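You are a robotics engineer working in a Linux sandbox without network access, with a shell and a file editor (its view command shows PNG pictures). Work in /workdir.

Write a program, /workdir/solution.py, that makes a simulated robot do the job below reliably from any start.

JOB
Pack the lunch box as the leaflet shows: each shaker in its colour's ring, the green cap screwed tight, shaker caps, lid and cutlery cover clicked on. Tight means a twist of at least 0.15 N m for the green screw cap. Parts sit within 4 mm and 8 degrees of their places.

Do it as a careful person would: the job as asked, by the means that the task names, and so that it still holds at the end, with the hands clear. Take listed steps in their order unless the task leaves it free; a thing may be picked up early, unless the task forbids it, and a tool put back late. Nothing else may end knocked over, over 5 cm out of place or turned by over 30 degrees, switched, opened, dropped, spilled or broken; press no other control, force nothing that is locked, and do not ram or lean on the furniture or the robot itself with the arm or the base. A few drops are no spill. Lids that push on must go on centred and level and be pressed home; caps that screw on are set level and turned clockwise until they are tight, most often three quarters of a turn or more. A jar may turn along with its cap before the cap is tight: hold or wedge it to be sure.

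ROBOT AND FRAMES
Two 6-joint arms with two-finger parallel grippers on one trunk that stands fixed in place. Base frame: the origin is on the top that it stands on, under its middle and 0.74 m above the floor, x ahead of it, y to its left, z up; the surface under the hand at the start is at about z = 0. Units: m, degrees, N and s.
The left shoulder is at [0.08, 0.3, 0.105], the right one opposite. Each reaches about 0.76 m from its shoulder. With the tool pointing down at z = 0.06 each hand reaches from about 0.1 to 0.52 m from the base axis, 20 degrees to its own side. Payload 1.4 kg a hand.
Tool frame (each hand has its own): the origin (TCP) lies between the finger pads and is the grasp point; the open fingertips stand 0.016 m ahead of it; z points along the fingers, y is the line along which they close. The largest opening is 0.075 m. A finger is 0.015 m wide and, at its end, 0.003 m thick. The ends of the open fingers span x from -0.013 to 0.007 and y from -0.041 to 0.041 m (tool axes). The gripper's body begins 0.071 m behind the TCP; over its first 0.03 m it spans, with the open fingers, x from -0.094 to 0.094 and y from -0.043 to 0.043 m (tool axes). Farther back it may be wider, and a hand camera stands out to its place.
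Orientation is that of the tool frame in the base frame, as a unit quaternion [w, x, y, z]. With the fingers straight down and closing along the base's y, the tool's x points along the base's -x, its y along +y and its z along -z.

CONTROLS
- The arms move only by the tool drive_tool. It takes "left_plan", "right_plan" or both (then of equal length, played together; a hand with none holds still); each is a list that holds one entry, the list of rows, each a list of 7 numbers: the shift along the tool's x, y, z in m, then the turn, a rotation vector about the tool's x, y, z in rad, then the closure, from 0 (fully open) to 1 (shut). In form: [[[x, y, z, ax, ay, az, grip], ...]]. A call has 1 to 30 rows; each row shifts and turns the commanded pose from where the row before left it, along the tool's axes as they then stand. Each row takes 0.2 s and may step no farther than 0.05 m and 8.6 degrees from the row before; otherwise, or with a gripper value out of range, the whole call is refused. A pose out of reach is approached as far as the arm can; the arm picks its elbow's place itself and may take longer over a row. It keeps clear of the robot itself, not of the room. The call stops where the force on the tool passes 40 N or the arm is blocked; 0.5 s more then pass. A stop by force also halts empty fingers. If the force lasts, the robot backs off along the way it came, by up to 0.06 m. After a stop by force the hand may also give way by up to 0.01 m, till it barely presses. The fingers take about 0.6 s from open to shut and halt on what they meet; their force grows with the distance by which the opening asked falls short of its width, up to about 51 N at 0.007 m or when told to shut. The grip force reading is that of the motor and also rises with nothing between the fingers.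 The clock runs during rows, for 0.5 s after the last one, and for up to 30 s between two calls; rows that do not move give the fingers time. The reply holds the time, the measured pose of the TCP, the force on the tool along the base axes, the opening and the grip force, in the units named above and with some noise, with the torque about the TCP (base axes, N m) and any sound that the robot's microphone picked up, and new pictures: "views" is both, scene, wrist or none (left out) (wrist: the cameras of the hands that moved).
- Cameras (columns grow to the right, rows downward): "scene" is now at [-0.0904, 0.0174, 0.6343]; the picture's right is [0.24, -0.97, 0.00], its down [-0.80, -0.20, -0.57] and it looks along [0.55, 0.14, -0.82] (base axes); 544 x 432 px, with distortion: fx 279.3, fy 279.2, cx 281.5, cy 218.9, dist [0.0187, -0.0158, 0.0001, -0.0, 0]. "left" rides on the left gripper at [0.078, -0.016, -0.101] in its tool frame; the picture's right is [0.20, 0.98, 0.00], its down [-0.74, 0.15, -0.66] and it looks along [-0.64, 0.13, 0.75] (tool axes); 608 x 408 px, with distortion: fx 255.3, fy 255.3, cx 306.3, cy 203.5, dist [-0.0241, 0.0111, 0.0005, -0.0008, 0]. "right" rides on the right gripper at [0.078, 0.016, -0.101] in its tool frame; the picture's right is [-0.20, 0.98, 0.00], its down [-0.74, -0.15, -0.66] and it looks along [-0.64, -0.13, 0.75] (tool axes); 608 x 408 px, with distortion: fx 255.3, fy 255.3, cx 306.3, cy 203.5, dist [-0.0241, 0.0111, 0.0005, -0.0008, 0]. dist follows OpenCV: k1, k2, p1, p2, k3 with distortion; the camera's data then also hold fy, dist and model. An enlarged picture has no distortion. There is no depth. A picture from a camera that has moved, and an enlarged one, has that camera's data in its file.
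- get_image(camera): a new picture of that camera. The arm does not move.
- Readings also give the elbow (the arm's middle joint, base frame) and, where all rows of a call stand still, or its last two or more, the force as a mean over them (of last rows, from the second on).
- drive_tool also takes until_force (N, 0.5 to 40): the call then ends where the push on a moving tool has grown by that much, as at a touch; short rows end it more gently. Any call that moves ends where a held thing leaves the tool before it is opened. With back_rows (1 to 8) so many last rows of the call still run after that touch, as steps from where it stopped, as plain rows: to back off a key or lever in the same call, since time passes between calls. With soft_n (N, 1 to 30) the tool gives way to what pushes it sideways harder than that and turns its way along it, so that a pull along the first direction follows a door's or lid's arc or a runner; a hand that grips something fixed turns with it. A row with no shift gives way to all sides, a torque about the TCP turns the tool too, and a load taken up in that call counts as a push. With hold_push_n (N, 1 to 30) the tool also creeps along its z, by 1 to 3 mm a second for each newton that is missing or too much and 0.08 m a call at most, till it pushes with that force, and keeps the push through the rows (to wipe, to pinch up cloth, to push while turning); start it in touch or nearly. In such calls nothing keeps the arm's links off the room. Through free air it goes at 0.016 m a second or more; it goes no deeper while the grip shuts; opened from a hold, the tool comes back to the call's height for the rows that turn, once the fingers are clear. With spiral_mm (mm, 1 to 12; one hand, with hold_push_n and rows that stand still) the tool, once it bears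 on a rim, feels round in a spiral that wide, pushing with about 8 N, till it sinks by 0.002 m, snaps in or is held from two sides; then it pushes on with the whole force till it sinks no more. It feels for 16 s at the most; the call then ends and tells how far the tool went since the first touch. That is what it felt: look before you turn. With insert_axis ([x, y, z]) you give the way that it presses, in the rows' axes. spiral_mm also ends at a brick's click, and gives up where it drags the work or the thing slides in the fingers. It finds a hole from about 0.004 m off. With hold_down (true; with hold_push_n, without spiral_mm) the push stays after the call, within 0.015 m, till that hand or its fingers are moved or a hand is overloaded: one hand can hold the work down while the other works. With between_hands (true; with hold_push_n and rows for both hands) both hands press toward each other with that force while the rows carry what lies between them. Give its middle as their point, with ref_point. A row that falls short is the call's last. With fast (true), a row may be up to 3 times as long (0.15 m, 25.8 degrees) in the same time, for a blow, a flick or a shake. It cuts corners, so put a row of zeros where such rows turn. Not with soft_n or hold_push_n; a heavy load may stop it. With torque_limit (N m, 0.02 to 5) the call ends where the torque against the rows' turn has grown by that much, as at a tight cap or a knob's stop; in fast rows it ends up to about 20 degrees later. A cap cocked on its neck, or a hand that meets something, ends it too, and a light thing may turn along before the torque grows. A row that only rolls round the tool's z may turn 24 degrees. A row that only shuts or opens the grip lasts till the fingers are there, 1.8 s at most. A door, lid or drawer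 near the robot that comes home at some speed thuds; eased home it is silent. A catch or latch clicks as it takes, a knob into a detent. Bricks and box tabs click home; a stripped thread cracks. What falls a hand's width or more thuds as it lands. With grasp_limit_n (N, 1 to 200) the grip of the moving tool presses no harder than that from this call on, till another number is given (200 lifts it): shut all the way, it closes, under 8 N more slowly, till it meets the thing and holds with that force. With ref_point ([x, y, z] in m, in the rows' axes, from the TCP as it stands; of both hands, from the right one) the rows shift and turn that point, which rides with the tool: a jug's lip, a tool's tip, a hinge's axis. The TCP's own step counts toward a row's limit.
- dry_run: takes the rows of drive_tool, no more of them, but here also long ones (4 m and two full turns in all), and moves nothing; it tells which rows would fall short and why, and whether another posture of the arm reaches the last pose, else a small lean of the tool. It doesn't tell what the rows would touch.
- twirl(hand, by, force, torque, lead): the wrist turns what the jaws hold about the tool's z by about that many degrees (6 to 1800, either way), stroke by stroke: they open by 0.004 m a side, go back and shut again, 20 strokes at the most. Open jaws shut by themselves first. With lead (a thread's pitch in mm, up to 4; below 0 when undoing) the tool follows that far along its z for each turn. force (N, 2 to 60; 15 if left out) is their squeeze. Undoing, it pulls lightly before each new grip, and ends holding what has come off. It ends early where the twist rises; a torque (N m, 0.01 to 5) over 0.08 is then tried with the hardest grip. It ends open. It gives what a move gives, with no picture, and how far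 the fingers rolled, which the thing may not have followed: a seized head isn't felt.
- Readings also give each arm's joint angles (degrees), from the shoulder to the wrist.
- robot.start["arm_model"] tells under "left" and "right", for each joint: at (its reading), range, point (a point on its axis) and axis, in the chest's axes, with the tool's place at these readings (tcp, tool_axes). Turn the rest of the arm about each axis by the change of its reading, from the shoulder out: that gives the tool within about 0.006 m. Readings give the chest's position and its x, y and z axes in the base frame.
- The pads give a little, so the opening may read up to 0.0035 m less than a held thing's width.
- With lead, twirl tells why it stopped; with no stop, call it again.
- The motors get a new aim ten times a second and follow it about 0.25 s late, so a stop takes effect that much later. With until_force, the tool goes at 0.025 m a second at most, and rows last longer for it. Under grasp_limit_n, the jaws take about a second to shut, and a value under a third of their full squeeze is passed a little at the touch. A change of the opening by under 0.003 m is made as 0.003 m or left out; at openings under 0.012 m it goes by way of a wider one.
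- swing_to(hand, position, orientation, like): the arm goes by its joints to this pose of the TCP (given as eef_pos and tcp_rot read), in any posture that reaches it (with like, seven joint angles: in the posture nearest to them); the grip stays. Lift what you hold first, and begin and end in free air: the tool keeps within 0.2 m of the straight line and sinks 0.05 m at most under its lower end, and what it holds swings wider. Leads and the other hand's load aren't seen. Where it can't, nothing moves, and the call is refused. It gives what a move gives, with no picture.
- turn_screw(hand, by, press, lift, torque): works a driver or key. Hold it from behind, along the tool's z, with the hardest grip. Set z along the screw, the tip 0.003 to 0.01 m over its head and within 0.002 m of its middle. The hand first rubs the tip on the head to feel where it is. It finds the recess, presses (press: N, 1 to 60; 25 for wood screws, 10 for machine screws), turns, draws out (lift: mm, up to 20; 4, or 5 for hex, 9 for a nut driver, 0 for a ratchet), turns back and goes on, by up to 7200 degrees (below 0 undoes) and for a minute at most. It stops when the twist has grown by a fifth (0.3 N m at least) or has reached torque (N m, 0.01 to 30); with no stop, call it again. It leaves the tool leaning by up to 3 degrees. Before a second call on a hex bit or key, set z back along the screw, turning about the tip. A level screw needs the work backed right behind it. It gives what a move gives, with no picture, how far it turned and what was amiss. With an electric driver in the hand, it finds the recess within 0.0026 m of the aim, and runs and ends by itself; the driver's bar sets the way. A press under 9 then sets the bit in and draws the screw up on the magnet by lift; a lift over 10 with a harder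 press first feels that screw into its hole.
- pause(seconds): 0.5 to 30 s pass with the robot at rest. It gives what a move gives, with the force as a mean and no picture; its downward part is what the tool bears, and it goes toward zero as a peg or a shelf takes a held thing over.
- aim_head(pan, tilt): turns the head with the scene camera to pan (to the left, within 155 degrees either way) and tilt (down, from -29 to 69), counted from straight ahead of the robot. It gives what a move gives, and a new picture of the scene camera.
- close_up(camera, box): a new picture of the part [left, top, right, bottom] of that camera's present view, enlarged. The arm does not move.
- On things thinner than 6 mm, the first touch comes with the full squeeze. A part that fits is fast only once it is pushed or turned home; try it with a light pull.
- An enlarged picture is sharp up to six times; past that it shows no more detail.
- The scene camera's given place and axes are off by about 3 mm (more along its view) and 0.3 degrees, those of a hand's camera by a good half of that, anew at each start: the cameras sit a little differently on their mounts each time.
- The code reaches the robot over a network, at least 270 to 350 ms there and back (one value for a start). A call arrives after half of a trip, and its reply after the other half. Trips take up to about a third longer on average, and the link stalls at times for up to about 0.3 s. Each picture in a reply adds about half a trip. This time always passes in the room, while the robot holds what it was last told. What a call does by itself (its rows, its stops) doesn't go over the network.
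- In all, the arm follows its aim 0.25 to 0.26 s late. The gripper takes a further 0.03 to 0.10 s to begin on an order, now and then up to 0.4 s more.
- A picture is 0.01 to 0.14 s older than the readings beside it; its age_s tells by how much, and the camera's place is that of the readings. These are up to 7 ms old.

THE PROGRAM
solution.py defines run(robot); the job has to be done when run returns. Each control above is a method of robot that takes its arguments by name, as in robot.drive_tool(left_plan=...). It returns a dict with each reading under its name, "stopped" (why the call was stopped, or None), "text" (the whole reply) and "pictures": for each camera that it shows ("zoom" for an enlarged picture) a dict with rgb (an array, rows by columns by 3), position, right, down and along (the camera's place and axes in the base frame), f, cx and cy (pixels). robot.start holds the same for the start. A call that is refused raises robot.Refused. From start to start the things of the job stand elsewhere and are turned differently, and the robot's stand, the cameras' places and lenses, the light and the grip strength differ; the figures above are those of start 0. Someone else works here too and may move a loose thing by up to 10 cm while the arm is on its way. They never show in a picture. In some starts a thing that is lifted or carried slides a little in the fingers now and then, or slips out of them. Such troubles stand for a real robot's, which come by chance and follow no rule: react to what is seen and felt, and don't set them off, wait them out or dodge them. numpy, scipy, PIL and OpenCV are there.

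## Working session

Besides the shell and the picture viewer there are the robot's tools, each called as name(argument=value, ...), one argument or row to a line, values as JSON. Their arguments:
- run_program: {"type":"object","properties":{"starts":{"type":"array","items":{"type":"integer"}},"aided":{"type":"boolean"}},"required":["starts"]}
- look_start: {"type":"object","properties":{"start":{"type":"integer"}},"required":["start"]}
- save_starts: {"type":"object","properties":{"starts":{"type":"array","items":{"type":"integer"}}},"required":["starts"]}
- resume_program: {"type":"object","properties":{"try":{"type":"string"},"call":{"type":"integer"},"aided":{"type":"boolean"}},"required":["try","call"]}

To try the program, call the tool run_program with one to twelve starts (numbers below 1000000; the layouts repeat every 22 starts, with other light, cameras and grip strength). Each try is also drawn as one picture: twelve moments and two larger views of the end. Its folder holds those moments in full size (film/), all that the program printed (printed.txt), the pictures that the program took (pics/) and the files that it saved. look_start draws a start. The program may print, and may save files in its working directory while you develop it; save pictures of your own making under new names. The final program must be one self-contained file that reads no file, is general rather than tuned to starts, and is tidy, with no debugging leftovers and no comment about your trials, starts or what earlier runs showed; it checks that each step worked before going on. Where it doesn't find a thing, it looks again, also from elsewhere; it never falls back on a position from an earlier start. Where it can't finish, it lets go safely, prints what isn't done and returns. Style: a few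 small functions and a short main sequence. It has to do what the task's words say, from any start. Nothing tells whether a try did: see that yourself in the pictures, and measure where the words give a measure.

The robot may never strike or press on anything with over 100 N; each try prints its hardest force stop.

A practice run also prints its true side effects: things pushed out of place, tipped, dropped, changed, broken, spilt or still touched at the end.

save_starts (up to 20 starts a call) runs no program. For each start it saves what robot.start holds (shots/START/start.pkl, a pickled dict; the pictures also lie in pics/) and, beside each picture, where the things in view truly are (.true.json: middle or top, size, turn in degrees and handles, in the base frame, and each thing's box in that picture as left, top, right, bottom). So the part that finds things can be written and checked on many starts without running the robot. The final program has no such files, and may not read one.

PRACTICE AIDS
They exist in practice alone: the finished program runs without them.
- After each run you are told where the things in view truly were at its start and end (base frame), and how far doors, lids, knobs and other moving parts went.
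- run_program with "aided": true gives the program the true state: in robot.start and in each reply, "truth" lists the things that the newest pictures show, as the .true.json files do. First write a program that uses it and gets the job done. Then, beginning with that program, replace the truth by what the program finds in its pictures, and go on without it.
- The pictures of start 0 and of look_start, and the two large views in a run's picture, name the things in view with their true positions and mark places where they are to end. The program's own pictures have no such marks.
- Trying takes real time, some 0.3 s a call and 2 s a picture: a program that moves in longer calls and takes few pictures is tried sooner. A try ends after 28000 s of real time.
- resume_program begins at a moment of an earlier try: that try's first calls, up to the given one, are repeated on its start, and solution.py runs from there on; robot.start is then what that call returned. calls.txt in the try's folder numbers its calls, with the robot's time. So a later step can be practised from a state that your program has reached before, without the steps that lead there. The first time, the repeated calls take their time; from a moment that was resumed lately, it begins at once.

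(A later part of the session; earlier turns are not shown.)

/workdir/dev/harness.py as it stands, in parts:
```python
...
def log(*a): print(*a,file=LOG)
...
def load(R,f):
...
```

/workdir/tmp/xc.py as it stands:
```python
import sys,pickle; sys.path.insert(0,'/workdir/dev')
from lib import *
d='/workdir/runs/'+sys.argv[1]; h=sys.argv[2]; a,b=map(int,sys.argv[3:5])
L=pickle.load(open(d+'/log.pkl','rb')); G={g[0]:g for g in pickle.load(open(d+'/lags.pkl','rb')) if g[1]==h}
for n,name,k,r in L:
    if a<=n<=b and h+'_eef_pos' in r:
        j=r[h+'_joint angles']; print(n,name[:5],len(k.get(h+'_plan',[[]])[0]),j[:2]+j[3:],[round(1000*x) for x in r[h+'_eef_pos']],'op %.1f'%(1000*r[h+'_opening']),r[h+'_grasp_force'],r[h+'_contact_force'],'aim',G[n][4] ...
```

View /workdir/tmp/a.png

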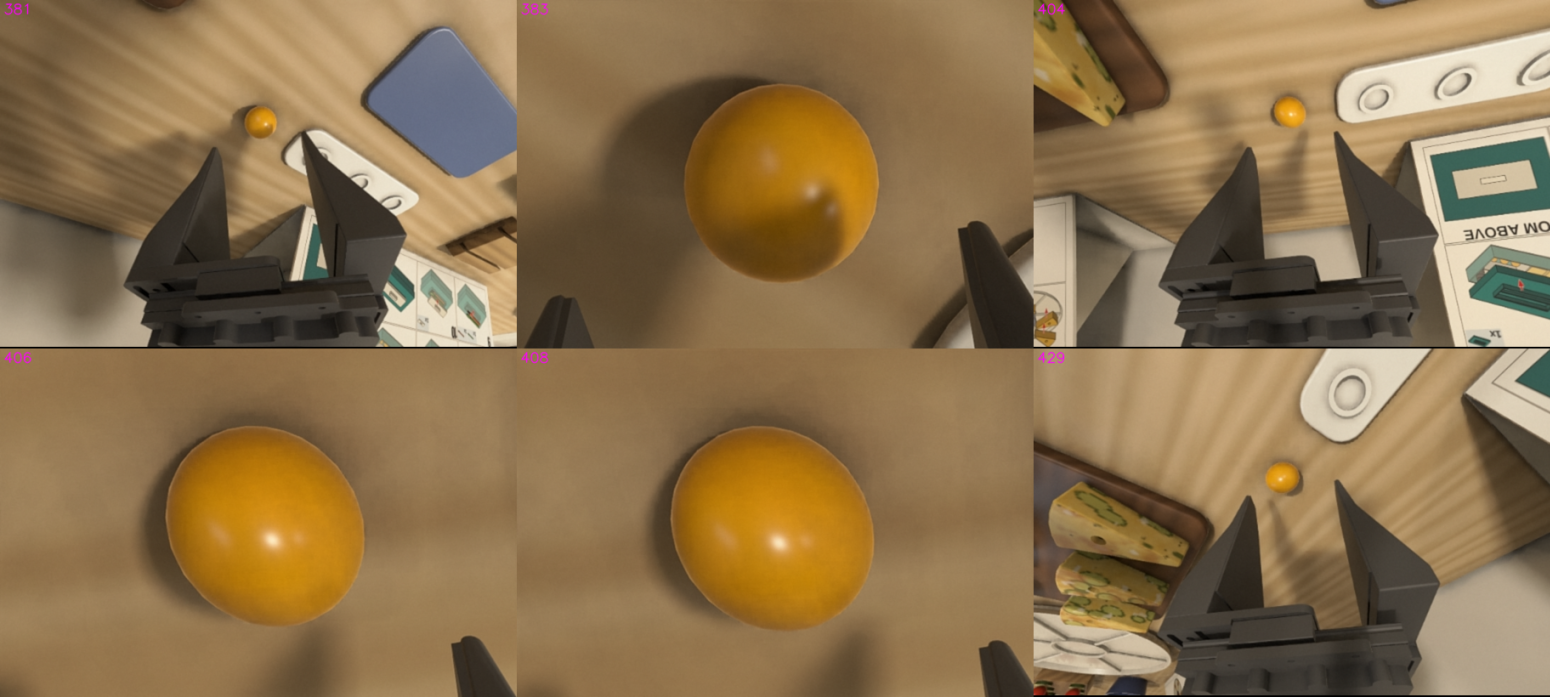

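```bash
cd /workdir; cat > tmp/tr.py <<'E'
import sys,pickle
L=pickle.load(open('/workdir/runs/'+sys.argv[1]+'/log.pkl','rb')); last={}
for n,name,k,r in L:
    for t in r.get('truth',[]) if isinstance(r,dict) else []:
        if sys.argv[2] in t['name']:
            s=str({a:b for a,b in t.items() if a not in('box','boxes','name') and 'box' not in a})
            if last.get(t['name'])!=s: print(n,t['name'],s[:250])
            last[t['name']]=s
E
python3 tmp/tr.py 039_start184 tomato | head -60; cat dev/harness.py | head -120
```

```text
1 orange tomato {'centre': [0.484, -0.314, 0.012], 'size': [0.024, 0.024, 0.024], 'yaw': -17.0, 'tilt': 0, 'foot_top_z': [0.0, 0.024]}
1 orange tomato {'centre': [0.326, -0.242, 0.012], 'size': [0.024, 0.024, 0.024], 'yaw': 84.0, 'tilt': 0, 'foot_top_z': [0.0, 0.024]}
1 orange tomato {'centre': [0.224, -0.197, 0.012], 'size': [0.024, 0.024, 0.024], 'yaw': 118.0, 'tilt': 0, 'foot_top_z': [0.0, 0.024]}
2 orange tomato {'centre': [0.484, -0.314, 0.012], 'size': [0.024, 0.024, 0.024], 'yaw': -17.0, 'tilt': 0, 'foot_top_z': [0.0, 0.024]}
2 orange tomato {'centre': [0.326, -0.242, 0.012], 'size': [0.024, 0.024, 0.024], 'yaw': 84.0, 'tilt': 0, 'foot_top_z': [0.0, 0.024]}
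2 orange tomato {'centre': [0.224, -0.197, 0.012], 'size': [0.024, 0.024, 0.024], 'yaw': 118.0, 'tilt': 0, 'foot_top_z': [0.0, 0.024]}
3 orange tomato {'centre': [0.484, -0.314, 0.012], 'size': [0.024, 0.024, 0.024], 'yaw': -17.0, 'tilt': 0, 'foot_top_z': [0.0, 0.024]}
3 orange tomato {'centre': [0.326, -0.242, 0.012], 'size': [0.024, 0.024, 0.024], 'yaw': 84.0, 'tilt': 0, 'foot_top_z': [0.0, 0.024]}
3 orange tomato {'centre': [0.224, -0.197, 0.012], 'size': [0.024, 0.024, 0.024], 'yaw': 118.0, 'tilt': 0, 'foot_top_z': [0.0, 0.024]}
4 orange tomato {'centre': [0.484, -0.314, 0.012], 'size': [0.024, 0.024, 0.024], 'yaw': -17.0, 'tilt': 0, 'foot_top_z': [0.0, 0.024]}
4 orange tomato {'centre': [0.326, -0.242, 0.012], 'size': [0.024, 0.024, 0.024], 'yaw': 84.0, 'tilt': 0, 'foot_top_z': [0.0, 0.024]}
4 orange tomato {'centre': [0.224, -0.197, 0.012], 'size': [0.024, 0.024, 0.024], 'yaw': 118.0, 'tilt': 0, 'foot_top_z': [0.0, 0.024]}
5 orange tomato {'centre': [0.484, -0.314, 0.012], 'size': [0.024, 0.024, 0.024], 'yaw': -17.0, 'tilt': 0, 'foot_top_z': [0.0, 0.024]}
5 orange tomato {'centre': [0.326, -0.242, 0.012], 'size': [0.024, 0.024, 0.024], 'yaw': 84.0, 'tilt': 0, 'foot_top_z': [0.0, 0.024]}
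5 orange tomato {'centre': [0.224, -0.197, 0.012], 'size': [0.024, 0.024, 0.024], 'yaw': 118.0, 'tilt': 0, 'foot_top_z': [0.0, 0.024]}
6 orange tomato {'centre': [0.484, -0.314, 0.012], 'size': [0.024, 0.024, 0.024], 'yaw': -17.0, 'tilt': 0, 'foot_top_z': [0.0, 0.024]}
6 orange tomato {'centre': [0.326, -0.242, 0.012], 'size': [0.024, 0.024, 0.024], 'yaw': 84.0, 'tilt': 0, 'foot_top_z': [0.0, 0.024]}
6 orange tomato {'centre': [0.224, -0.197, 0.012], 'size': [0.024, 0.024, 0.024], 'yaw': 118.0, 'tilt': 0, 'foot_top_z': [0.0, 0.024]}
7 orange tomato {'centre': [0.484, -0.314, 0.012], 'size': [0.024, 0.024, 0.024], 'yaw': -17.0, 'tilt': 0, 'foot_top_z': [0.0, 0.024]}
7 orange tomato {'centre': [0.326, -0.242, 0.012], 'size': [0.024, 0.024, 0.024], 'yaw': 84.0, 'tilt': 0, 'foot_top_z': [0.0, 0.024]}
7 orange tomato {'centre': [0.224, -0.197, 0.012], 'size': [0.024, 0.024, 0.024], 'yaw': 118.0, 'tilt': 0, 'foot_top_z': [0.0, 0.024]}
8 orange tomato {'centre': [0.484, -0.314, 0.012], 'size': [0.024, 0.024, 0.024], 'yaw': -17.0, 'tilt': 0, 'foot_top_z': [0.0, 0.024]}
8 orange tomato {'centre': [0.326, -0.242, 0.012], 'size': [0.024, 0.024, 0.024], 'yaw': 84.0, 'tilt': 0, 'foot_top_z': [0.0, 0.024]}
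8 orange tomato {'centre': [0.224, -0.197, 0.012], 'size': [0.024, 0.024, 0.024], 'yaw': 118.0, 'tilt': 0, 'foot_top_z': [0.0, 0.024]}
9 orange tomato {'centre': [0.484, -0.314, 0.012], 'size': [0.024, 0.024, 0.024], 'yaw': -17.0, 'tilt': 0, 'foot_top_z': [0.0, 0.024]}
9 orange tomato {'centre': [0.326, -0.242, 0.012], 'size': [0.024, 0.024, 0.024], 'yaw': 84.0, 'tilt': 0, 'foot_top_z': [0.0, 0.024]}
9 orange tomato {'centre': [0.224, -0.197, 0.012], 'size': [0.024, 0.024, 0.024], 'yaw': 118.0, 'tilt': 0, 'foot_top_z': [0.0, 0.024]}
10 orange tomato {'centre': [0.484, -0.314, 0.012], 'size': [0.024, 0.024, 0.024], 'yaw': -17.0, 'tilt': 0, 'foot_top_z': [0.0, 0.024]}
10 orange tomato {'centre': [0.326, -0.242, 0.012], 'size': [0.024, 0.024, 0.024], 'yaw': 84.0, 'tilt': 0, 'foot_top_z': [0.0, 0.024]}
10 orange tomato {'centre': [0.224, -0.197, 0.012], 'size': [0.024, 0.024, 0.024], 'yaw': 118.0, 'tilt': 0, 'foot_top_z': [0.0, 0.024]}
11 orange tomato {'centre': [0.484, -0.314, 0.012], 'size': [0.024, 0.024, 0.024], 'yaw': -17.0, 'tilt': 0, 'foot_top_z': [0.0, 0.024]}
11 orange tomato {'centre': [0.326, -0.242, 0.012], 'size': [0.024, 0.024, 0.024], 'yaw': 84.0, 'tilt': 0, 'foot_top_z': [0.0, 0.024]}
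11 orange tomato {'centre': [0.224, -0.197, 0.012], 'size': [0.024, 0.024, 0.024], 'yaw': 118.0, 'tilt': 0, 'foot_top_z': [0.0, 0.024]}
12 orange tomato {'centre': [0.484, -0.314, 0.012], 'size': [0.024, 0.024, 0.024], 'yaw': -17.0, 'tilt': 0, 'foot_top_z': [0.0, 0.024]}
12 orange tomato {'centre': [0.326, -0.242, 0.012], 'size': [0.024, 0.024, 0.024], 'yaw': 84.0, 'tilt': 0, 'foot_top_z': [0.0, 0.024]}
12 orange tomato {'centre': [0.224, -0.197, 0.012], 'size': [0.024, 0.024, 0.024], 'yaw': 118.0, 'tilt': 0, 'foot_top_z': [0.0, 0.024]}
13 orange tomato {'centre': [0.484, -0.314, 0.012], 'size': [0.024, 0.024, 0.024], 'yaw': -17.0, 'tilt': 0, 'foot_top_z': [0.0, 0.024]}
13 orange tomato {'centre': [0.326, -0.242, 0.012], 'size': [0.024, 0.024, 0.024], 'yaw': 84.0, 'tilt': 0, 'foot_top_z': [0.0, 0.024]}
13 orange tomato {'centre': [0.224, -0.197, 0.012], 'size': [0.024, 0.024, 0.024], 'yaw': 118.0, 'tilt': 0, 'foot_top_z': [0.0, 0.024]}
14 orange tomato {'centre': [0.484, -0.314, 0.012], 'size': [0.024, 0.024, 0.024], 'yaw': -17.0, 'tilt': 0, 'foot_top_z': [0.0, 0.024]}
14 orange tomato {'centre': [0.326, -0.242, 0.012], 'size': [0.024, 0.024, 0.024], 'yaw': 84.0, 'tilt': 0, 'foot_top_z': [0.0, 0.024]}
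14 orange tomato {'centre': [0.224, -0.197, 0.012], 'size': [0.024, 0.024, 0.024], 'yaw': 118.0, 'tilt': 0, 'foot_top_z': [0.0, 0.024]}
15 orange tomato {'centre': [0.484, -0.314, 0.012], 'size': [0.024, 0.024, 0.024], 'yaw': -17.0, 'tilt': 0, 'foot_top_z': [0.0, 0.024]}
15 orange tomato {'centre': [0.326, -0.242, 0.012], 'size': [0.024, 0.024, 0.024], 'yaw': 84.0, 'tilt': 0, 'foot_top_z': [0.0, 0.024]}
15 orange tomato {'centre': [0.224, -0.197, 0.012], 'size': [0.024, 0.024, 0.024], 'yaw': 118.0, 'tilt': 0, 'foot_top_z': [0.0, 0.024]}
16 orange tomato {'centre': [0.484, -0.314, 0.012], 'size': [0.024, 0.024, 0.024], 'yaw': -17.0, 'tilt': 0, 'foot_top_z': [0.0, 0.024]}
16 orange tomato {'centre': [0.326, -0.242, 0.012], 'size': [0.024, 0.024, 0.024], 'yaw': 84.0, 'tilt': 0, 'foot_top_z': [0.0, 0.024]}
16 orange tomato {'centre': [0.224, -0.197, 0.012], 'size': [0.024, 0.024, 0.024], 'yaw': 118.0, 'tilt': 0, 'foot_top_z': [0.0, 0.024]}
17 orange tomato {'centre': [0.484, -0.314, 0.012], 'size': [0.024, 0.024, 0.024], 'yaw': -17.0, 'tilt': 0, 'foot_top_z': [0.0, 0.024]}
17 orange tomato {'centre': [0.326, -0.242, 0.012], 'size': [0.024, 0.024, 0.024], 'yaw': 84.0, 'tilt': 0, 'foot_top_z': [0.0, 0.024]}
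17 orange tomato {'centre': [0.224, -0.197, 0.012], 'size': [0.024, 0.024, 0.024], 'yaw': 118.0, 'tilt': 0, 'foot_top_z': [0.0, 0.024]}
18 orange tomato {'centre': [0.484, -0.314, 0.012], 'size': [0.024, 0.024, 0.024], 'yaw': -17.0, 'tilt': 0, 'foot_top_z': [0.0, 0.024]}
18 orange tomato {'centre': [0.326, -0.242, 0.012], 'size': [0.024, 0.024, 0.024], 'yaw': 84.0, 'tilt': 0, 'foot_top_z': [0.0, 0.024]}
18 orange tomato {'centre': [0.224, -0.197, 0.012], 'size': [0.024, 0.024, 0.024], 'yaw': 118.0, 'tilt': 0, 'foot_top_z': [0.0, 0.024]}
19 orange tomato {'centre': [0.484, -0.314, 0.012], 'size': [0.024, 0.024, 0.024], 'yaw': -17.0, 'tilt': 0, 'foot_top_z': [0.0, 0.024]}
19 orange tomato {'centre': [0.326, -0.242, 0.012], 'size': [0.024, 0.024, 0.024], 'yaw': 84.0, 'tilt': 0, 'foot_top_z': [0.0, 0.024]}
19 orange tomato {'centre': [0.224, -0.197, 0.012], 'size': [0.024, 0.024, 0.024], 'yaw': 118.0, 'tilt': 0, 'foot_top_z': [0.0, 0.024]}
20 orange tomato {'centre': [0.484, -0.314, 0.012], 'size': [0.024, 0.024, 0.024], 'yaw': -17.0, 'tilt': 0, 'foot_top_z': [0.0, 0.024]}
20 orange tomato {'centre': [0.326, -0.242, 0.012], 'size': [0.024, 0.024, 0.024], 'yaw': 84.0, 'tilt': 0, 'foot_top_z': [0.0, 0.024]}
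20 orange tomato {'centre': [0.224, -0.197, 0.012], 'size': [0.024, 0.024, 0.024], 'yaw': 118.0, 'tilt': 0, 'foot_top_z': [0.0, 0.024]}
"""Development wrapper: logs calls, saves fit overlays, pickles the scene at checkpoints."""
import sys,traceback,types
sys.path.insert(0,'/workdir/dev')
import lib
from lib import *
G=lib.__dict__
LOG=open('log.txt','w',buffering=1)
def log(*a): print(*a,file=LOG)
KNOWN={'time','chest position','chest axes','head pan, tilt',''}
class Rec:
    def __init__(s,robot): s.r=robot; s.Refused=robot.Refused; s.start=robot.start; s.n=0; s.truth={}; s.log=[]; s.t=0; s.kept=[]; s.lags=[]; s.see(robot.start)
    scene=None; cap=1800
    def keep(s,view,part,fit,guess=None):
        v=copy(view); v.__dict__={k:x for k,x in v.__dict__.items() if k not in('smooth','tint','screens')}; v._likeness={}
        s.kept.append(dict(n=s.n,view=v,name=part.name,guess=fit.guess if guess is None else guess,hold=part.hold[1:],pose=fit.pose,tool=part.carrier.pose,hand=part.carrier.hand,parts={n:p.pose for n,p in s.scene.parts.items() if p.known},truth=dict(s.fresh)))
    def mark(s,scene,step):
        log('  TRUE',inbox(s,scene[step.part])); save(scene,step.part)
    def see(s,r):
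        seen={}
        for t in r.get('truth') or []: seen.setdefault(t['name'],[]).append(t)
        s.truth.update(seen); s.fresh=seen
    def __getattr__(s,n):
        if n.startswith('__'): raise AttributeError(n)
        def f(**k):
            s.n+=1
            if s.n>s.cap: raise KeyboardInterrupt('cap')
            r=getattr(s.r,n)(**k); s.see(r); s.last=r; s.t=r.get('time',s.t)
            s.log.append((s.n,n,{a:b for a,b in k.items()},{a:b for a,b in r.items() if a not in('pictures',)}))
            if n=='drive_tool' and s.scene:
                for a in s.scene.arms:
                    if a.hand+'_plan' in k: s.lags.append((s.n,a.hand,a.joints.copy(),joints_for(a.hand,reading(r,a.hand)),a.aim.copy(),a.goal.copy(),a.sense.copy(),0,a.push,len(k[a.hand+'_plan'][0])))
            if r.get('stopped'): log('#%d STOP'%s.n,r['stopped'])
            t=r.get('text','')
            for l in t.split('\n'):
                if l.split(':')[0] not in KNOWN and not l.startswith(('stops so far','stopped in','left_','right_','left joints','right joints')) and n in('drive_tool','swing_to'): log('#%d'%s.n,l[:200])
            return r
        return f
TRUE={'box':'lunch box','lid':'lunch box lid','cover':'cutlery cover','frittata':'frittata square','tomato':'orange tomato','pot':'dressing pot','green cap':'green screw cap','white cap':'white shaker cap','black cap':'black shaker cap','spoon':'travel spoon','fork':'travel fork'}
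def true_of(R,part):
    n=part.name.rstrip(' 123'); T=[truth_pose(t) for t in R.truth.get(TRUE.get(n,n),[])]
    return min(T,key=lambda t:norm(t[:3,3]-part.pose[:3,3])) if T and part.known else None
def err(R,part,at=None):
    t=true_of(R,part); at=part.pose if at is None else at
    if t is None: return None
    return np.r_[at[:3,3]-t[:3,3],wrapped(heading(at[:,0])-heading(t[:,0]),part.kind.period) if part.kind.period else 0].round(1)
def save(scene,name):
    ix={id(a):a.hand for a in scene.arms}; ix.update({id(p):p.name for p in scene.parts.values()})
    d=dict(n=scene.robot.n,origin=getattr(scene,'origin',os.getcwd()),arms=[{k:v for k,v in a.__dict__.items() if k not in('robot','frame')} for a in scene.arms],
      parts={n:dict({k:v for k,v in p.__dict__.items() if k not in('kind','carrier','hold')},carrier=ix.get(id(p.carrier))) for n,p in scene.parts.items()},
      scene={k:v for k,v in scene.__dict__.items() if k not in('robot','arms','parts')})
    pickle.dump(d,open('ck_%s.pkl'%name.replace(' ','_'),'wb')); log('== checkpoint',name,'call',scene.robot.n,'t',scene.robot.t,'cpu %.0f'%time.process_time())
def load(R,f):
    d=pickle.load(open(f,'rb')); scene=Scene.__new__(Scene); scene.robot=R; scene.arms=[]; scene.__dict__.update(d.get('scene',{})); scene.origin=d.get('origin',os.path.dirname(f))
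    for a in d['arms']:
        arm=Arm.__new__(Arm); arm.__dict__.update(push=0,refused=[],heard=''); arm.__dict__.update(a); arm.robot=R; scene.arms.append(arm)
        if 'frame' not in a: arm.frame=View(R.r.get_image(camera=arm.hand)['pictures'][arm.hand] if hasattr(R,'r') else load_pic('/workdir/start0/pics/000_%s.png'%arm.hand))
        else: arm.frame=a['frame']
    scene.parts={n:Part(n,G['THINGS'][n]) for n in d['parts']}
    ix={a.hand:a for a in scene.arms}; ix.update(scene.parts)
    for n,p in d['parts'].items(): scene.parts[n].__dict__.update(p,carrier=ix.get(p['carrier']))
    if R is not None: R.n=d['n']; R.scene=scene
    return scene
def main(fn):
    def run(robot):
        R=Rec(robot); G['print']=G['note']=log
        try: fn(R)
        except BaseException: traceback.print_exc(file=LOG); print(traceback.format_exc()[-600:])
        pickle.dump(R.log,open('log.pkl','wb')); pickle.dump(R.lags,open('lags.pkl','wb')); pickle.dump([dict(k,view=k['view'].__dict__) for k in R.kept],open('kept.pkl','wb')); import resource; print('calls',R.n,'t',R.t,'cpu %.0f'%time.process_time(),'MB',resource.getrusage(0).ru_maxrss//1000)
    return run
# ---- overlays of every fit made through refit
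_refit=G['refit']; os.makedirs('fits',exist_ok=True)
def refit(scene,part,view,*a,**k):
    f=_refit(scene,part,view,*a,**k)
    if scene.robot is not None and getattr(f,'outlines',None):
        im=cv2.resize(view.rgb,None,fx=2,fy=2,interpolation=cv2.INTER_CUBIC); o=f.outlines[0]; P=view.pixels(carried(f.pose,o.points))*2+.5
        for p,c in zip(P,o.coloured): cv2.circle(im,(int(p[0]*16),int(p[1]*16)),14,(255,0,255) if c else (255,255,0),-1,cv2.LINE_AA,4)
        lo=np.maximum(P.min(0)-60,0).astype(int); hi=(P.max(0)+60).astype(int)
        refit.n+=1; cv2.imwrite('fits/%03d_%d_%s.jpg'%(scene.robot.n,refit.n%10,part.name.replace(' ','_')),im[lo[1]:hi[1],lo[0]:hi[0],::-1])
    return f
refit.n=0; G['refit']=refit
def inbox(R,part,base='lunch box'):
    n=part.name.rstrip(' 123'); T=R.truth.get(TRUE.get(n,n),[]); b=R.truth.get(base)
    if not T or not b or not part.known: return None
    t=min(T,key=lambda t:norm(truth_pose(t)[:3,3]-part.pose[:3,3]))
    return '%s tilt %s top %.0f%s'%(twist(inv(truth_pose(b[0]))@truth_pose(t))[[0,1,2,5]].round(1),t['tilt'],1000*t['foot_top_z'][1],'' if t['name'] in R.fresh and base in R.fresh else ' stale')
def survey_errors(R,scene):
    E={n:err(R,p) if p.known else 'MISSING' for n,p in scene.parts.items() if p.kind.holds}
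    G_=[e for e in E.values() if isinstance(e,np.ndarray)]
    if not G_: return [n for n,e in E.items() if isinstance(e,str)]
    m=np.median(G_,0)*(1,1,0,0)
    return m[:2],{n:e if isinstance(e,str) else (e-m).round() for n,e in E.items() if isinstance(e,str) or e is not None and abs(e-m).max()>4}Traceback (most recent call last):
  File "/workdir/tmp/tr.py", line 7, in <module>
    if last.get(t['name'])!=s: print(n,t['name'],s[:250])
                               ~~~~~^^^^^^^^^^^^^^^^^^^^^
BrokenPipeError: [Errno 32] Broken pipe
```

```bash
cd /workdir; cat > tmp/tr.py <<'E'
import sys,pickle
L=pickle.load(open('/workdir/runs/'+sys.argv[1]+'/log.pkl','rb')); seen=set()
for n,name,k,r in L:
    for t in r.get('truth',[]) if isinstance(r,dict) else []:
        if sys.argv[2] in t['name']:
            s=str([t.get(a) for a in('centre','size','yaw','tilt','foot_top_z')])
            if s not in seen: print(n,s[:250])
            seen.add(s)
E
python3 tmp/tr.py 039_start184 tomato | head -40; python3 tmp/xc.py 039_start184 right 431 480 | cut -c1-120 | awk 'NR%2==0'
```

```text
1 [[0.484, -0.314, 0.012], [0.024, 0.024, 0.024], -17.0, 0, [0.0, 0.024]]
1 [[0.326, -0.242, 0.012], [0.024, 0.024, 0.024], 84.0, 0, [0.0, 0.024]]
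1 [[0.224, -0.197, 0.012], [0.024, 0.024, 0.024], 118.0, 0, [0.0, 0.024]]
314 [[0.326, -0.242, 0.012], [0.024, 0.024, 0.024], 84.0, 1, [0.0, 0.025]]
315 [[0.322, -0.243, 0.045], [0.024, 0.024, 0.024], 84.0, 1, [0.032, 0.057]]
316 [[0.276, -0.031, 0.068], [0.024, 0.024, 0.024], 159.0, 2, [0.055, 0.08]]
319 [[0.277, -0.034, 0.064], [0.024, 0.024, 0.024], 159.0, 1, [0.052, 0.077]]
320 [[0.277, -0.033, 0.04], [0.024, 0.024, 0.024], 160.0, 1, [0.027, 0.052]]
321 [[0.277, -0.032, 0.036], [0.024, 0.024, 0.024], 160.0, 1, [0.023, 0.049]]
322 [[0.278, -0.033, 0.031], [0.024, 0.024, 0.024], 160.0, 2, [0.018, 0.043]]
323 [[0.276, -0.036, 0.023], [0.024, 0.024, 0.024], 160.0, 2, [0.011, 0.036]]
324 [[0.276, -0.036, 0.02], [0.024, 0.024, 0.024], 160.0, 2, [0.007, 0.033]]
325 [[0.278, -0.032, 0.019], [0.024, 0.024, 0.024], 160.0, 2, [0.006, 0.032]]
327 [[0.277, -0.032, 0.016], [0.024, 0.024, 0.024], 160.0, 10, [0.002, 0.03]]
352 [[0.225, -0.198, 0.012], [0.024, 0.024, 0.024], 118.0, 3, [-0.001, 0.025]]
353 [[0.224, -0.195, 0.04], [0.024, 0.024, 0.024], 118.0, 4, [0.027, 0.053]]
354 [[0.276, 0.035, 0.059], [0.024, 0.024, 0.024], -137.0, 3, [0.046, 0.072]]
357 [[0.276, 0.033, 0.062], [0.024, 0.024, 0.024], -138.0, 3, [0.049, 0.075]]
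358 [[0.276, 0.034, 0.06], [0.024, 0.024, 0.024], -138.0, 3, [0.048, 0.073]]
359 [[0.277, 0.032, 0.063], [0.024, 0.024, 0.024], -137.0, 3, [0.05, 0.076]]
360 [[0.278, 0.033, 0.063], [0.024, 0.024, 0.024], -138.0, 3, [0.05, 0.076]]
362 [[0.277, 0.033, 0.061], [0.024, 0.024, 0.024], -137.0, 3, [0.048, 0.074]]
363 [[0.276, 0.034, 0.035], [0.024, 0.024, 0.024], -137.0, 3, [0.022, 0.048]]
364 [[0.277, 0.033, 0.031], [0.024, 0.024, 0.024], -137.0, 3, [0.018, 0.044]]
365 [[0.276, 0.033, 0.027], [0.024, 0.024, 0.024], -137.0, 3, [0.014, 0.04]]
366 [[0.276, 0.033, 0.023], [0.024, 0.024, 0.024], -137.0, 3, [0.01, 0.036]]
367 [[0.277, 0.033, 0.019], [0.024, 0.024, 0.024], -137.0, 3, [0.006, 0.032]]
368 [[0.276, 0.033, 0.016], [0.024, 0.024, 0.024], -137.0, 3, [0.003, 0.029]]
370 [[0.276, 0.034, 0.016], [0.024, 0.024, 0.024], -138.0, 4, [0.003, 0.029]]
391 [[0.484, -0.313, 0.01], [0.024, 0.024, 0.024], -17.0, 0, [-0.002, 0.023]]
420 [[0.484, -0.317, 0.01], [0.024, 0.024, 0.024], -16.0, 10, [-0.004, 0.025]]
497 [[0.484, -0.32, 0.01], [0.024, 0.024, 0.024], -15.0, 25, [-0.007, 0.028]]
499 [[0.484, -0.318, 0.01], [0.024, 0.024, 0.024], -16.0, 16, [-0.006, 0.026]]
518 [[0.484, -0.322, 0.01], [0.024, 0.024, 0.024], -14.0, 31, [-0.008, 0.029]]
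576 [[0.405, -0.328, 0.01], [0.024, 0.024, 0.024], -23.0, 66, [-0.01, 0.031]]
433 drive 0 [-0.7, 47.8, 55.5, 77.8, 88.4, -29.5] [485, -322, 44] op 54.4 0.0 [0.0, -0.2, -0.7] aim 
435 drive 30 [-131.5, -9.1, 71.3, 75.5, 90.4, 0.2] [-137, -521, 326] op 54.4 0.1 [1.2, -0.4, -3.1] aim [-145.4   51.4   
437 aim_h 0 [-145.3, 50.9, 30.4, 80.0, 90.1, 0.1] [-346, -581, 127] op 54.4 0.0 [1.8, 1.5, -1.9] aim 
443 aim_h 0 [-145.3, 50.9, 30.2, 80.2, 90.2, 0.1] [-346, -580, 127] op 54.4 0.1 [3.8, 3.3, -2.4] aim 
449 aim_h 0 [-145.3, 50.9, 30.1, 80.2, 90.2, 0.1] [-346, -581, 127] op 54.4 0.0 [3.8, 1.6, -2.0] aim 
455 swing 0 [-145.3, 50.9, 30.0, 80.2, 90.2, 0.1] [-346, -581, 128] op 54.4 0.0 [3.1, 2.1, -1.7] aim 
457 swing 0 [-145.3, 51.0, 28.5, 80.9, 90.1, 0.1] [-347, -582, 134] op 54.4 0.1 [3.2, 2.6, -0.7] aim 
459 aim_h 0 [-75.3, -15.4, 75.2, 74.6, 89.4, -0.6] [131, -563, 335] op 54.4 0.0 [-0.5, -0.6, -0.5] aim 
465 aim_h 0 [-75.2, -15.5, 75.2, 74.6, 89.4, -0.6] [131, -563, 336] op 54.4 0.1 [-0.8, -1.6, -0.2] aim 
471 aim_h 0 [-75.2, -15.5, 75.1, 74.6, 89.3, -0.6] [131, -563, 336] op 54.4 0.1 [0.6, -0.6, 0.4] aim 
477 swing 0 [-75.3, -15.5, 75.1, 74.6, 89.3, -0.6] [130, -563, 336] op 54.4 0.1 [-0.3, -0.4, 0.3] aim 
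480 drive 13 [-2.9, 25.7, 92.0, 39.4, 87.7, -1.7] [492, -317, 44] op 54.4 0.1 [-0.2, -0.8, 0.8] aim [-2.7 26.9 92.5 38.7
```

```bash
cd /workdir; python3 - <<'E'
import pickle
L=pickle.load(open('runs/039_start184/log.pkl','rb'))
for n,name,k,r in L:
    if n in (313,314,390,391,393):
        print(n,{a:(b if 'plan' not in a else [[round(x,4) for x in row] for row in b[0]]) for a,b in k.items()}); 
        print('   ',r['time'],' | '.join(l for l in r['text'].split('\n') if not l.startswith(('left','chest','head')))[:600])
E
grep -h "clasp" runs/03[5-9]_start*/log.txt | wc -l; grep -l "broken" -r runs/*/printed.txt | head; ls runs | tail -5
```

```text
313 {'right_plan': [[np.float64(-0.0025), np.float64(0.0006), np.float64(-0.0051), np.float64(0.001), np.float64(-0.0147), np.float64(0.0036), np.float64(0.4533)], [np.float64(0.0), np.float64(0.0), np.float64(-0.0), np.float64(0.0), np.float64(0.0), np.float64(-0.0), np.float64(0.4533)], [np.float64(0.0), np.float64(0.0), np.float64(-0.0), np.float64(0.0), np.float64(0.0), np.float64(-0.0), np.float64(0.4533)]], 'grasp_limit_n': 25}
    748.9 time: 748.9 | right_eef_pos: [0.3234, -0.2428, 0.0222] | right_tcp_rot: [-0.015, -0.121, 0.993, 0.01] | right_contact_force: [0.6, 0.3, -0.4] | right_mean force: [-0.22, 0.16, -0.12] | right_moment: [-0.02, 0.0, -0.04] | right_opening: 0.0407 | right_grasp_force: 0.1 | right_joint angles: [11.8, 15.0, 0.0, 111.8, 54.8, 88.7, -2.1] | right_elbow: [0.147, -0.282, 0.36] | right joints allow a turn about the tool's z of: [120.0, -120.0]
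314 {'right_plan': [[np.float64(0.0), np.float64(0.0), np.float64(-0.0), np.float64(0.0), np.float64(0.0), np.float64(-0.0), 0.6893], [np.float64(0.0), np.float64(0.0), np.float64(-0.0), np.float64(0.0), np.float64(0.0), np.float64(-0.0), 0.6893], [np.float64(0.0), np.float64(0.0), np.float64(-0.0), np.float64(0.0), np.float64(0.0), np.float64(-0.0), 0.6893]], 'grasp_limit_n': 3}
    751.3 time: 751.3 | right_eef_pos: [0.3233, -0.2428, 0.0222] | right_tcp_rot: [-0.015, -0.121, 0.993, 0.01] | right_contact_force: [0.4, 0.5, 0.0] | right_mean force: [0.16, 0.1, 0.07] | right_moment: [0.01, -0.01, -0.04] | right_opening: 0.0223 | right_grasp_force: 4.8 | right_joint angles: [11.8, 15.0, 0.0, 111.8, 54.8, 88.7, -2.1] | right_elbow: [0.147, -0.282, 0.36] | right joints allow a turn about the tool's z of: [120.0, -120.0]
390 {'right_plan': [[np.float64(-0.0011), np.float64(-0.0015), np.float64(-0.0096), np.float64(0.0123), np.float64(-0.0151), np.float64(0.0032), np.float64(0.4533)], [np.float64(0.0), np.float64(0.0), np.float64(0.0), np.float64(-0.0), np.float64(-0.0), np.float64(-0.0), np.float64(0.4533)], [np.float64(0.0), np.float64(0.0), np.float64(0.0), np.float64(-0.0), np.float64(-0.0), np.float64(-0.0), np.float64(0.4533)]], 'grasp_limit_n': 3}
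    914.7 time: 914.7 | right_eef_pos: [0.4828, -0.3144, 0.0217] | right_tcp_rot: [-0.005, -0.373, 0.928, 0.014] | right_contact_force: [0.5, -0.4, -0.3] | right_mean force: [0.24, -0.41, 0.03] | right_moment: [0.02, -0.02, 0.0] | right_opening: 0.0414 | right_grasp_force: 0.1 | right_joint angles: [1.5, 45.6, 0.0, 64.6, 71.0, 88.7, -42.2] | right_elbow: [0.2679, -0.2941, 0.2899] | right joints allow a turn about the tool's z of: [160.0, -70.0]
391 {'right_plan': [[np.float64(0.0), np.float64(0.0), np.float64(0.0), np.float64(-0.0), np.float64(-0.0), np.float64(-0.0), 0.6893], [np.float64(0.0), np.float64(0.0), np.float64(0.0), np.float64(-0.0), np.float64(-0.0), np.float64(-0.0), 0.6893], [np.float64(0.0), np.float64(0.0), np.float64(0.0), np.float64(-0.0), np.float64(-0.0), np.float64(-0.0), 0.6893]], 'grasp_limit_n': 3}
    917.5 time: 917.5 | right_eef_pos: [0.4828, -0.3144, 0.0217] | right_tcp_rot: [-0.005, -0.372, 0.928, 0.014] | right_contact_force: [0.2, 0.2, 1.1] | right_mean force: [0.09, 0.05, 0.04] | right_moment: [-0.03, -0.01, 0.04] | right_opening: 0.0238 | right_grasp_force: 0.1 | right_joint angles: [1.5, 45.6, 0.0, 64.6, 71.0, 88.7, -42.2] | right_elbow: [0.2679, -0.2941, 0.2899] | right joints allow a turn about the tool's z of: [160.0, -70.0]
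393 {'right_plan': [[np.float64(0.0), np.float64(0.0), np.float64(0.0), np.float64(-0.0), np.float64(-0.0), np.float64(-0.0), 0.6933], [np.float64(0.0), np.float64(0.0), np.float64(0.0), np.float64(-0.0), np.float64(-0.0), np.float64(-0.0), 0.6933], [np.float64(0.0), np.float64(0.0), np.float64(0.0), np.float64(-0.0), np.float64(-0.0), np.float64(-0.0), 0.6933]], 'grasp_limit_n': 3}
    920.5 time: 920.5 | right_eef_pos: [0.4828, -0.3144, 0.0217] | right_tcp_rot: [-0.005, -0.372, 0.928, 0.014] | right_contact_force: [0.3, -0.1, 0.5] | right_mean force: [-0.16, 0.03, -0.35] | right_moment: [0.02, -0.03, 0.04] | right_opening: 0.0216 | right_grasp_force: 0.1 | right_joint angles: [1.5, 45.6, 0.0, 64.6, 71.0, 88.7, -42.2] | right_elbow: [0.2679, -0.2941, 0.2899] | right joints allow a turn about the tool's z of: [160.0, -70.0]
281
039_start191
039_start192
039_start193
039_start194
039_start195
```

```bash
cd /workdir; cat > tmp/soft.py <<'E'
import pickle,glob,os,numpy as np,collections
rows=[]
for f in sorted(glob.glob('/workdir/runs/*/log.pkl')):
    try: L=pickle.load(open(f,'rb'))
    except Exception as e: continue
    run=f.split('/')[-2]; prev={}
    for n,name,k,r in L:
        for h in('left','right'):
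            if name=='drive_tool' and h+'_plan' in k and k.get('grasp_limit_n',200)<8:
                c=k[h+'_plan'][0][-1][6]; p=prev.get(h)
                if p and c>p[0]+0.01:
                    rows.append((run,n,h,k['grasp_limit_n'],round(75*(1-c),1),round(1000*p[1],1),round(1000*r[h+'_opening'],1),r[h+'_grasp_force'],round(r['time']-p[2],1),p[3],r['stopped'] and r['stopped'][:50]))
            if name=='drive_tool' and h+'_plan' in k: prev[h]=(k[h+'_plan'][0][-1][6],r[h+'_opening'],r['time'],k.get('grasp_limit_n'))
    b=[n for n,name,k,r in L for t in (r.get('truth') or []) if 'tomato' in t['name'] and t['centre'][2]<0.0105 and t['centre'][2]>0]
    if b: print('BURST',run,b[0])
pickle.dump(rows,open('/workdir/tmp/soft.pkl','wb'))
G=collections.defaultdict(list)
for r in rows: G[(r[0][:3],r[3],r[4] if r[4]<1 else 'tom' if r[4]<26 else 'fri' if r[4]>40 and r[4]<44 else 'other')].append(r)
for k,v in G.items():
    c=np.array([r[7] for r in v]); print(k,len(v),'clench mean %.1f max %.1f'%(c.mean(),c.max()),'zero',(c<.7).sum())
E
python3 tmp/soft.py
```

```text
Traceback (most recent call last):
  File "/workdir/tmp/soft.py", line 7, in <module>
    for n,name,k,r in L:
        ^^^^^^^^^^
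ValueError: too many values to unpack (expected 4)
```

```bash
cd /workdir; sed -i 's/    run=f.split/    if not L or len(L[0])!=4: continue\n    run=f.split/' tmp/soft.py; python3 tmp/soft.py
```

```text
BURST 012_start0 32
BURST 012_start1 37
BURST 012_start16 25
BURST 012_start2 33
BURST 014_start1 42
BURST 014_start5 43
BURST 014_start9 47
BURST 017_start9 284
BURST 018_start1 50
BURST 018_start7 43
BURST 018_start9 50
BURST 019_start0 40
BURST 019_start1 50
BURST 019_start7 43
BURST 024_start23 37
BURST 024_start24 41
BURST 024_start28 41
BURST 024_start32 41
BURST 024_start33 49
BURST 024_start48 327
BURST 024_start57 25
BURST 025_start15 40
BURST 025_start17 40
BURST 025_start19 64
BURST 025_start49 443
BURST 025_start50 28
BURST 025_start51 43
BURST 025_start52 1008
BURST 025_start79 25
BURST 027_start101 26
BURST 027_start31 48
BURST 027_start34 31
BURST 027_start36 26
BURST 027_start39 43
BURST 027_start40 46
BURST 028_start66 44
BURST 028_start67 46
BURST 028_start68 42
BURST 028_start69 26
BURST 028_start70 656
BURST 028_start71 43
BURST 028_start76 42
BURST 028_start81 42
BURST 028_start82 26
BURST 031_start100 31
BURST 031_start102 26
BURST 031_start105 43
BURST 031_start106 43
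BURST 031_start66 44
BURST 031_start82 26
BURST 031_start94 33
BURST 031_start95 49
BURST 031_start97 48
BURST 033_start110 545
BURST 033_start111 559
BURST 033_start113 534
BURST 033_start114 88
BURST 033_start120 207
BURST 035_start141 386
BURST 035_start147 838
BURST 035_start148 514
BURST 035_start149 161
BURST 035_start150 866
BURST 037_start154 569
BURST 037_start155 544
BURST 037_start156 777
BURST 037_start157 767
BURST 037_start158 89
BURST 037_start163 157
BURST 038_start166 829
BURST 038_start169 825
BURST 038_start170 699
BURST 038_start171 166
BURST 038_start172 833
BURST 038_start180 89
BURST 038_start182 738
BURST 039_start184 391
BURST 039_start185 845
BURST 039_start186 225
BURST 039_start190 487
BURST 039_start191 793
BURST 039_start192 701
BURST 039_start193 825
BURST 039_start194 848
BURST 039_start195 160
('014', 3, 0.0) 13 clench mean 13.1 max 43.8 zero 4
('017', 3, 0.0) 5 clench mean 4.0 max 5.7 zero 0
('018', 3, 0.0) 16 clench mean 9.6 max 44.3 zero 0
('024', 3, 'fri') 21 clench mean 2.1 max 6.7 zero 11
('024', 3, 'other') 14 clench mean 0.1 max 0.1 zero 14
('024', 3, 'tom') 15 clench mean 3.8 max 7.9 zero 1
('025', 3, 'fri') 49 clench mean 2.7 max 7.5 zero 19
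('025', 3, 'other') 38 clench mean 0.1 max 0.2 zero 38
('025', 3, 'tom') 30 clench mean 3.9 max 6.8 zero 1
('027', 3, 'fri') 41 clench mean 2.7 max 7.4 zero 18
('027', 3, 'other') 28 clench mean 0.1 max 0.2 zero 28
('027', 3, 'tom') 21 clench mean 4.3 max 7.1 zero 0
('028', 3, 'fri') 48 clench mean 2.7 max 6.4 zero 20
('028', 3, 'other') 33 clench mean 0.1 max 0.2 zero 33
('028', 3, 'tom') 32 clench mean 4.0 max 6.8 zero 0
('031', 3, 'fri') 43 clench mean 2.6 max 8.2 zero 19
('031', 3, 'other') 34 clench mean 0.1 max 0.2 zero 34
('031', 3, 'tom') 34 clench mean 3.5 max 5.6 zero 0
('033', 3, 'fri') 48 clench mean 2.3 max 5.8 zero 23
('033', 3, 'other') 32 clench mean 0.1 max 0.2 zero 32
('033', 3, 'tom') 31 clench mean 3.8 max 6.0 zero 0
('034', 3, 'other') 1 clench mean 0.1 max 0.1 zero 1
('035', 3, 'fri') 49 clench mean 3.4 max 37.2 zero 20
('035', 3, 'other') 31 clench mean 0.1 max 0.2 zero 31
('035', 3, 'tom') 29 clench mean 4.1 max 6.5 zero 0
('036', 3, 'fri') 3 clench mean 4.2 max 5.1 zero 0
('036', 3, 'other') 3 clench mean 0.1 max 0.1 zero 3
('036', 3, 'tom') 1 clench mean 3.7 max 3.7 zero 0
('037', 3, 'fri') 48 clench mean 2.7 max 6.9 zero 22
('037', 3, 'other') 40 clench mean 0.0 max 0.2 zero 40
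('037', 3, 'tom') 36 clench mean 3.5 max 5.3 zero 0
('038', 3, 'fri') 55 clench mean 2.5 max 7.6 zero 24
('038', 3, 'other') 39 clench mean 0.1 max 0.3 zero 39
('038', 3, 'tom') 35 clench mean 4.1 max 8.1 zero 0
('039', 3, 'fri') 54 clench mean 2.5 max 6.3 zero 24
('039', 3, 'other') 38 clench mean 0.1 max 0.3 zero 38
('039', 3, 'tom') 61 clench mean 2.3 max 6.8 zero 24
```

```bash
cd /workdir; sed -i "s/if 'tomato' in t\['name'\]/if 'orange tomato' in t['name']/" tmp/soft.py; python3 tmp/soft.py | grep BURST; python3 - <<'E'
import pickle
R=pickle.load(open('/workdir/tmp/soft.pkl','rb'))
for r in R:
    if r[4]<1 or r[7]>7.4: print(*r)
E
```

```text
BURST 024_start33 251
BURST 025_start79 516
BURST 039_start184 391
014_start1 132 left 3 0.0 58.3 41.5 6.5 2.3 200 None
014_start1 152 left 3 0.0 58.3 0.0 43.8 4.6 200 None
014_start1 160 left 3 0.0 57.8 0.0 0.1 4.7 200 None
014_start1 168 left 3 0.0 58.3 0.0 43.7 4.7 200 None
014_start1 205 left 3 0.0 35.5 0.0 24.2 3.3 200 None
014_start1 218 left 3 0.0 33.1 0.0 11.1 3.0 200 None
014_start1 231 left 3 0.0 31.0 1.0 1.5 2.8 200 None
014_start1 239 left 3 0.0 30.0 0.0 14.1 2.9 200 None
014_start1 247 left 3 0.0 30.0 0.0 10.6 2.9 200 None
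014_start1 260 left 3 0.0 30.0 1.0 0.2 2.6 200 None
014_start1 269 left 3 0.0 30.0 0.0 14.0 2.8 200 None
014_start1 279 left 3 0.0 30.0 1.0 0.2 2.6 200 None
014_start1 292 left 3 0.0 30.0 0.0 0.1 2.6 200 None
017_start9 151 left 3 0.0 58.1 42.6 2.7 2.2 200 None
017_start9 177 left 3 0.0 57.6 42.2 3.5 2.3 200 None
017_start9 245 left 3 0.0 39.0 23.4 2.3 2.3 200 None
017_start9 267 left 3 0.0 39.4 22.6 5.6 2.4 200 None
017_start9 294 left 3 0.0 39.5 22.6 5.7 2.4 200 None
018_start1 143 left 3 0.0 58.3 0.0 44.3 4.7 200 None
018_start1 152 left 3 0.0 57.6 42.2 3.0 2.3 200 None
018_start18 152 right 3 0.0 55.0 42.4 2.5 2.1 200 None
018_start18 171 left 3 0.0 58.4 40.7 12.8 2.4 200 None
018_start18 194 left 3 0.0 58.2 40.5 19.8 2.3 200 None
018_start18 246 left 3 0.0 39.1 22.5 6.5 2.3 200 None
018_start7 141 left 3 0.0 58.1 41.6 7.4 2.3 200 None
018_start7 163 left 3 0.0 57.4 47.9 1.9 1.9 200 None
018_start7 196 right 3 0.0 38.8 22.4 6.9 2.4 200 None
018_start7 218 right 3 0.0 38.1 21.3 7.9 3.0 200 None
018_start7 245 right 3 0.0 30.4 22.0 13.4 1.7 200 None
018_start9 147 left 3 0.0 57.8 42.4 3.7 2.2 200 None
018_start9 174 left 3 0.0 58.2 42.7 2.1 2.3 200 None
018_start9 246 left 3 0.0 38.9 23.4 2.8 2.3 200 None
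018_start9 276 left 3 0.0 39.4 22.4 6.3 2.4 200 None
018_start9 306 left 3 0.0 39.4 21.8 11.9 2.5 200 None
024_start23 255 left 3 21.8 41.4 22.0 7.9 2.2 3 None
024_start33 228 right 3 21.8 41.3 22.4 7.9 2.3 3 None
025_start51 236 left 3 41.8 59.8 41.8 7.5 2.6 3 None
031_start102 212 left 3 42.3 59.8 42.5 8.2 2.6 3 None
035_start146 176 left 3 42.3 60.4 38.8 37.2 2.4 50 stopped in row 3 (left hand): the held thing left 
038_start170 335 left 3 23.0 29.4 22.1 8.1 1.4 3 None
038_start183 697 left 3 42.3 52.0 41.4 7.6 1.7 50 None
```

```bash
cd /workdir; cat > tmp/gr.py <<'E'
import pickle,glob,os,numpy as np,collections
rows=[]
for f in sorted(glob.glob('/workdir/runs/03[1-9]*/log.pkl')):
    L=pickle.load(open(f,'rb')); run=f.split('/')[-2]; prev={}
    for n,name,k,r in L:
        for h in('left','right'):
            if name=='drive_tool' and h+'_plan' in k:
                c=75*(1-k[h+'_plan'][0][-1][6]); p=prev.get(h)
                if p and abs(c-p[0])>0.1: rows.append((run,n,h,k.get('grasp_limit_n'),p[0],p[1],c,1000*r[h+'_opening'],r[h+'_grasp_force'],p[2],len(k[h+'_plan'][0]),bool(r['stopped'])))
                prev[h]=(c,1000*r[h+'_opening'],r[h+'_grasp_force'])
pickle.dump(rows,open('/workdir/tmp/gr.pkl','wb'))
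E
python3 tmp/gr.py; python3 - <<'E'
import pickle,numpy as np,collections
R=pickle.load(open('/workdir/tmp/gr.pkl','rb'))
G=collections.defaultdict(list)
for run,n,h,lim,c0,o0,c,o,f,f0,rows,st in R:
    if f<.7 and f0<.7 and 12<c<73 and not st:
        d=c-o0; G[(lim<8,'close' if d<0 else 'open',int(np.digitize(abs(d),[3,5,8,14,22])))].append(o-c)
for k in sorted(G):
    v=np.array(G[k]); print(k,len(v),np.percentile(v,[0,5,25,50,75,95,100]).round(1))
print('tomato first clasp'); 
T=[(round(o,1),f,run,n,round(o0,1)) for run,n,h,lim,c0,o0,c,o,f,f0,rows,st in R if lim<8 and abs(c-23.3)<.05]
C=collections.defaultdict(list)
for t in T: C[t[0]].append(t[1])
for k in sorted(C): print(k,sorted(C[k]))
E
```

```text
(False, 'close', 0) 68 [0.  0.9 2.4 2.5 2.5 2.6 2.7]
(False, 'close', 1) 6 [-0.4 -0.4 -0.4 -0.4  0.   0.2  0.2]
(False, 'close', 2) 25 [-0.5 -0.4 -0.2 -0.2  0.   0.3  0.4]
(False, 'close', 3) 788 [-1.2 -0.5 -0.2  0.2  0.5  1.4  1.9]
(False, 'close', 4) 110 [-1.1 -0.6 -0.4  0.   0.1  0.4  0.6]
(False, 'close', 5) 81 [-0.8 -0.6 -0.2  0.   0.3  0.5  0.7]
(False, 'open', 0) 4 [-0.2 -0.2 -0.1  0.   0.   0.   0. ]
(False, 'open', 1) 61 [-0.6 -0.4 -0.2 -0.2 -0.1  0.1  0.5]
(False, 'open', 3) 60 [-0.6 -0.6 -0.4  0.2  0.4  0.5  0.6]
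(False, 'open', 4) 16 [-0.4 -0.4 -0.2  0.   0.4  0.4  0.4]
(False, 'open', 5) 358 [-0.8 -0.5 -0.2  0.   0.2  0.5  0.7]
(True, 'close', 0) 4 [-1.9 -1.9 -1.7 -1.  -0.5 -0.4 -0.4]
(True, 'close', 1) 4 [-1.2 -1.2 -1.  -0.1  0.8  0.8  0.8]
(True, 'close', 2) 24 [-1.4 -1.4 -0.9 -0.1  0.4  1.   1. ]
(True, 'close', 3) 319 [-1.6 -1.2 -0.4 -0.1  0.2  0.5  0.9]
(True, 'close', 4) 20 [-1.8 -1.7 -1.4 -1.   0.1  0.8  1. ]
(True, 'close', 5) 3 [-0.1 -0.1 -0.1 -0.1  0.4  0.9  1. ]
(True, 'open', 2) 45 [-0.6 -0.6 -0.1  0.2  0.5  0.5  0.5]
(True, 'open', 4) 66 [-0.6 -0.5 -0.3 -0.2  0.2  0.5  0.5]
(True, 'open', 5) 125 [-0.6 -0.5 -0.3 -0.1  0.2  0.5  0.6]
tomato first clasp
22.1 [6.2, 6.8]
22.2 [5.9, 6.5]
22.3 [0.0, 0.1, 0.1, 4.8, 5.2, 6.5]
22.4 [3.7, 4.0, 4.2, 4.2, 4.4, 4.6, 4.7, 4.8, 4.8, 4.8, 4.8, 4.9, 4.9, 5.1, 5.3, 6.0, 7.4]
22.5 [3.7, 3.9, 4.2, 4.2, 5.0, 5.7, 5.7]
22.6 [3.7, 3.7, 3.7, 3.7, 3.8, 4.0, 4.0, 4.0, 4.1, 4.2, 4.2, 4.2, 4.3, 4.4, 4.4, 4.5, 4.5, 4.5, 4.6, 4.6, 4.6, 4.6, 4.7, 4.8, 5.0, 5.1, 5.3, 5.3, 5.5, 5.6, 5.6]
22.7 [3.0, 3.5, 3.6, 3.7, 3.8, 3.8, 3.8, 3.8, 3.9, 3.9, 3.9, 3.9, 4.0, 4.0, 4.0, 4.0, 4.0, 4.1, 4.1, 4.3, 4.4, 4.4, 4.4, 4.4, 4.5, 4.6, 4.8, 4.8, 5.5, 5.5]
22.8 [3.0, 3.0, 3.0, 3.4, 3.7, 3.8, 3.8, 4.0, 4.2, 4.2, 4.4, 4.5, 4.6, 4.9, 5.1]
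22.9 [3.2, 3.2, 3.3, 3.3, 3.3, 3.4, 3.4, 3.4, 3.5, 3.6, 3.6, 3.7, 3.9, 3.9, 4.3, 4.6, 4.8]
23.0 [2.0, 2.5, 2.5, 2.9, 2.9, 3.0, 3.4, 3.4, 3.5, 3.6, 4.5, 4.6, 4.9]
23.1 [2.3, 2.5, 2.9, 2.9, 3.3, 3.4, 5.5, 6.5]
23.2 [1.9, 2.0, 2.1, 2.4, 2.4, 2.5, 2.7, 2.8, 2.8, 3.1, 3.1, 3.2, 3.5]
23.3 [1.7, 2.2, 2.2, 2.4, 2.7, 2.7]
23.4 [0.1, 0.1, 1.8, 1.9, 1.9, 2.0, 2.1, 2.1, 2.2, 2.2, 2.3, 2.3, 2.4, 2.5, 2.6]
23.5 [1.1, 1.4, 1.5, 1.5, 1.8, 1.9, 2.0, 3.5, 3.6]
23.6 [1.6, 1.7]
23.7 [1.4, 1.5]
23.8 [0.1, 0.9, 1.3]
```

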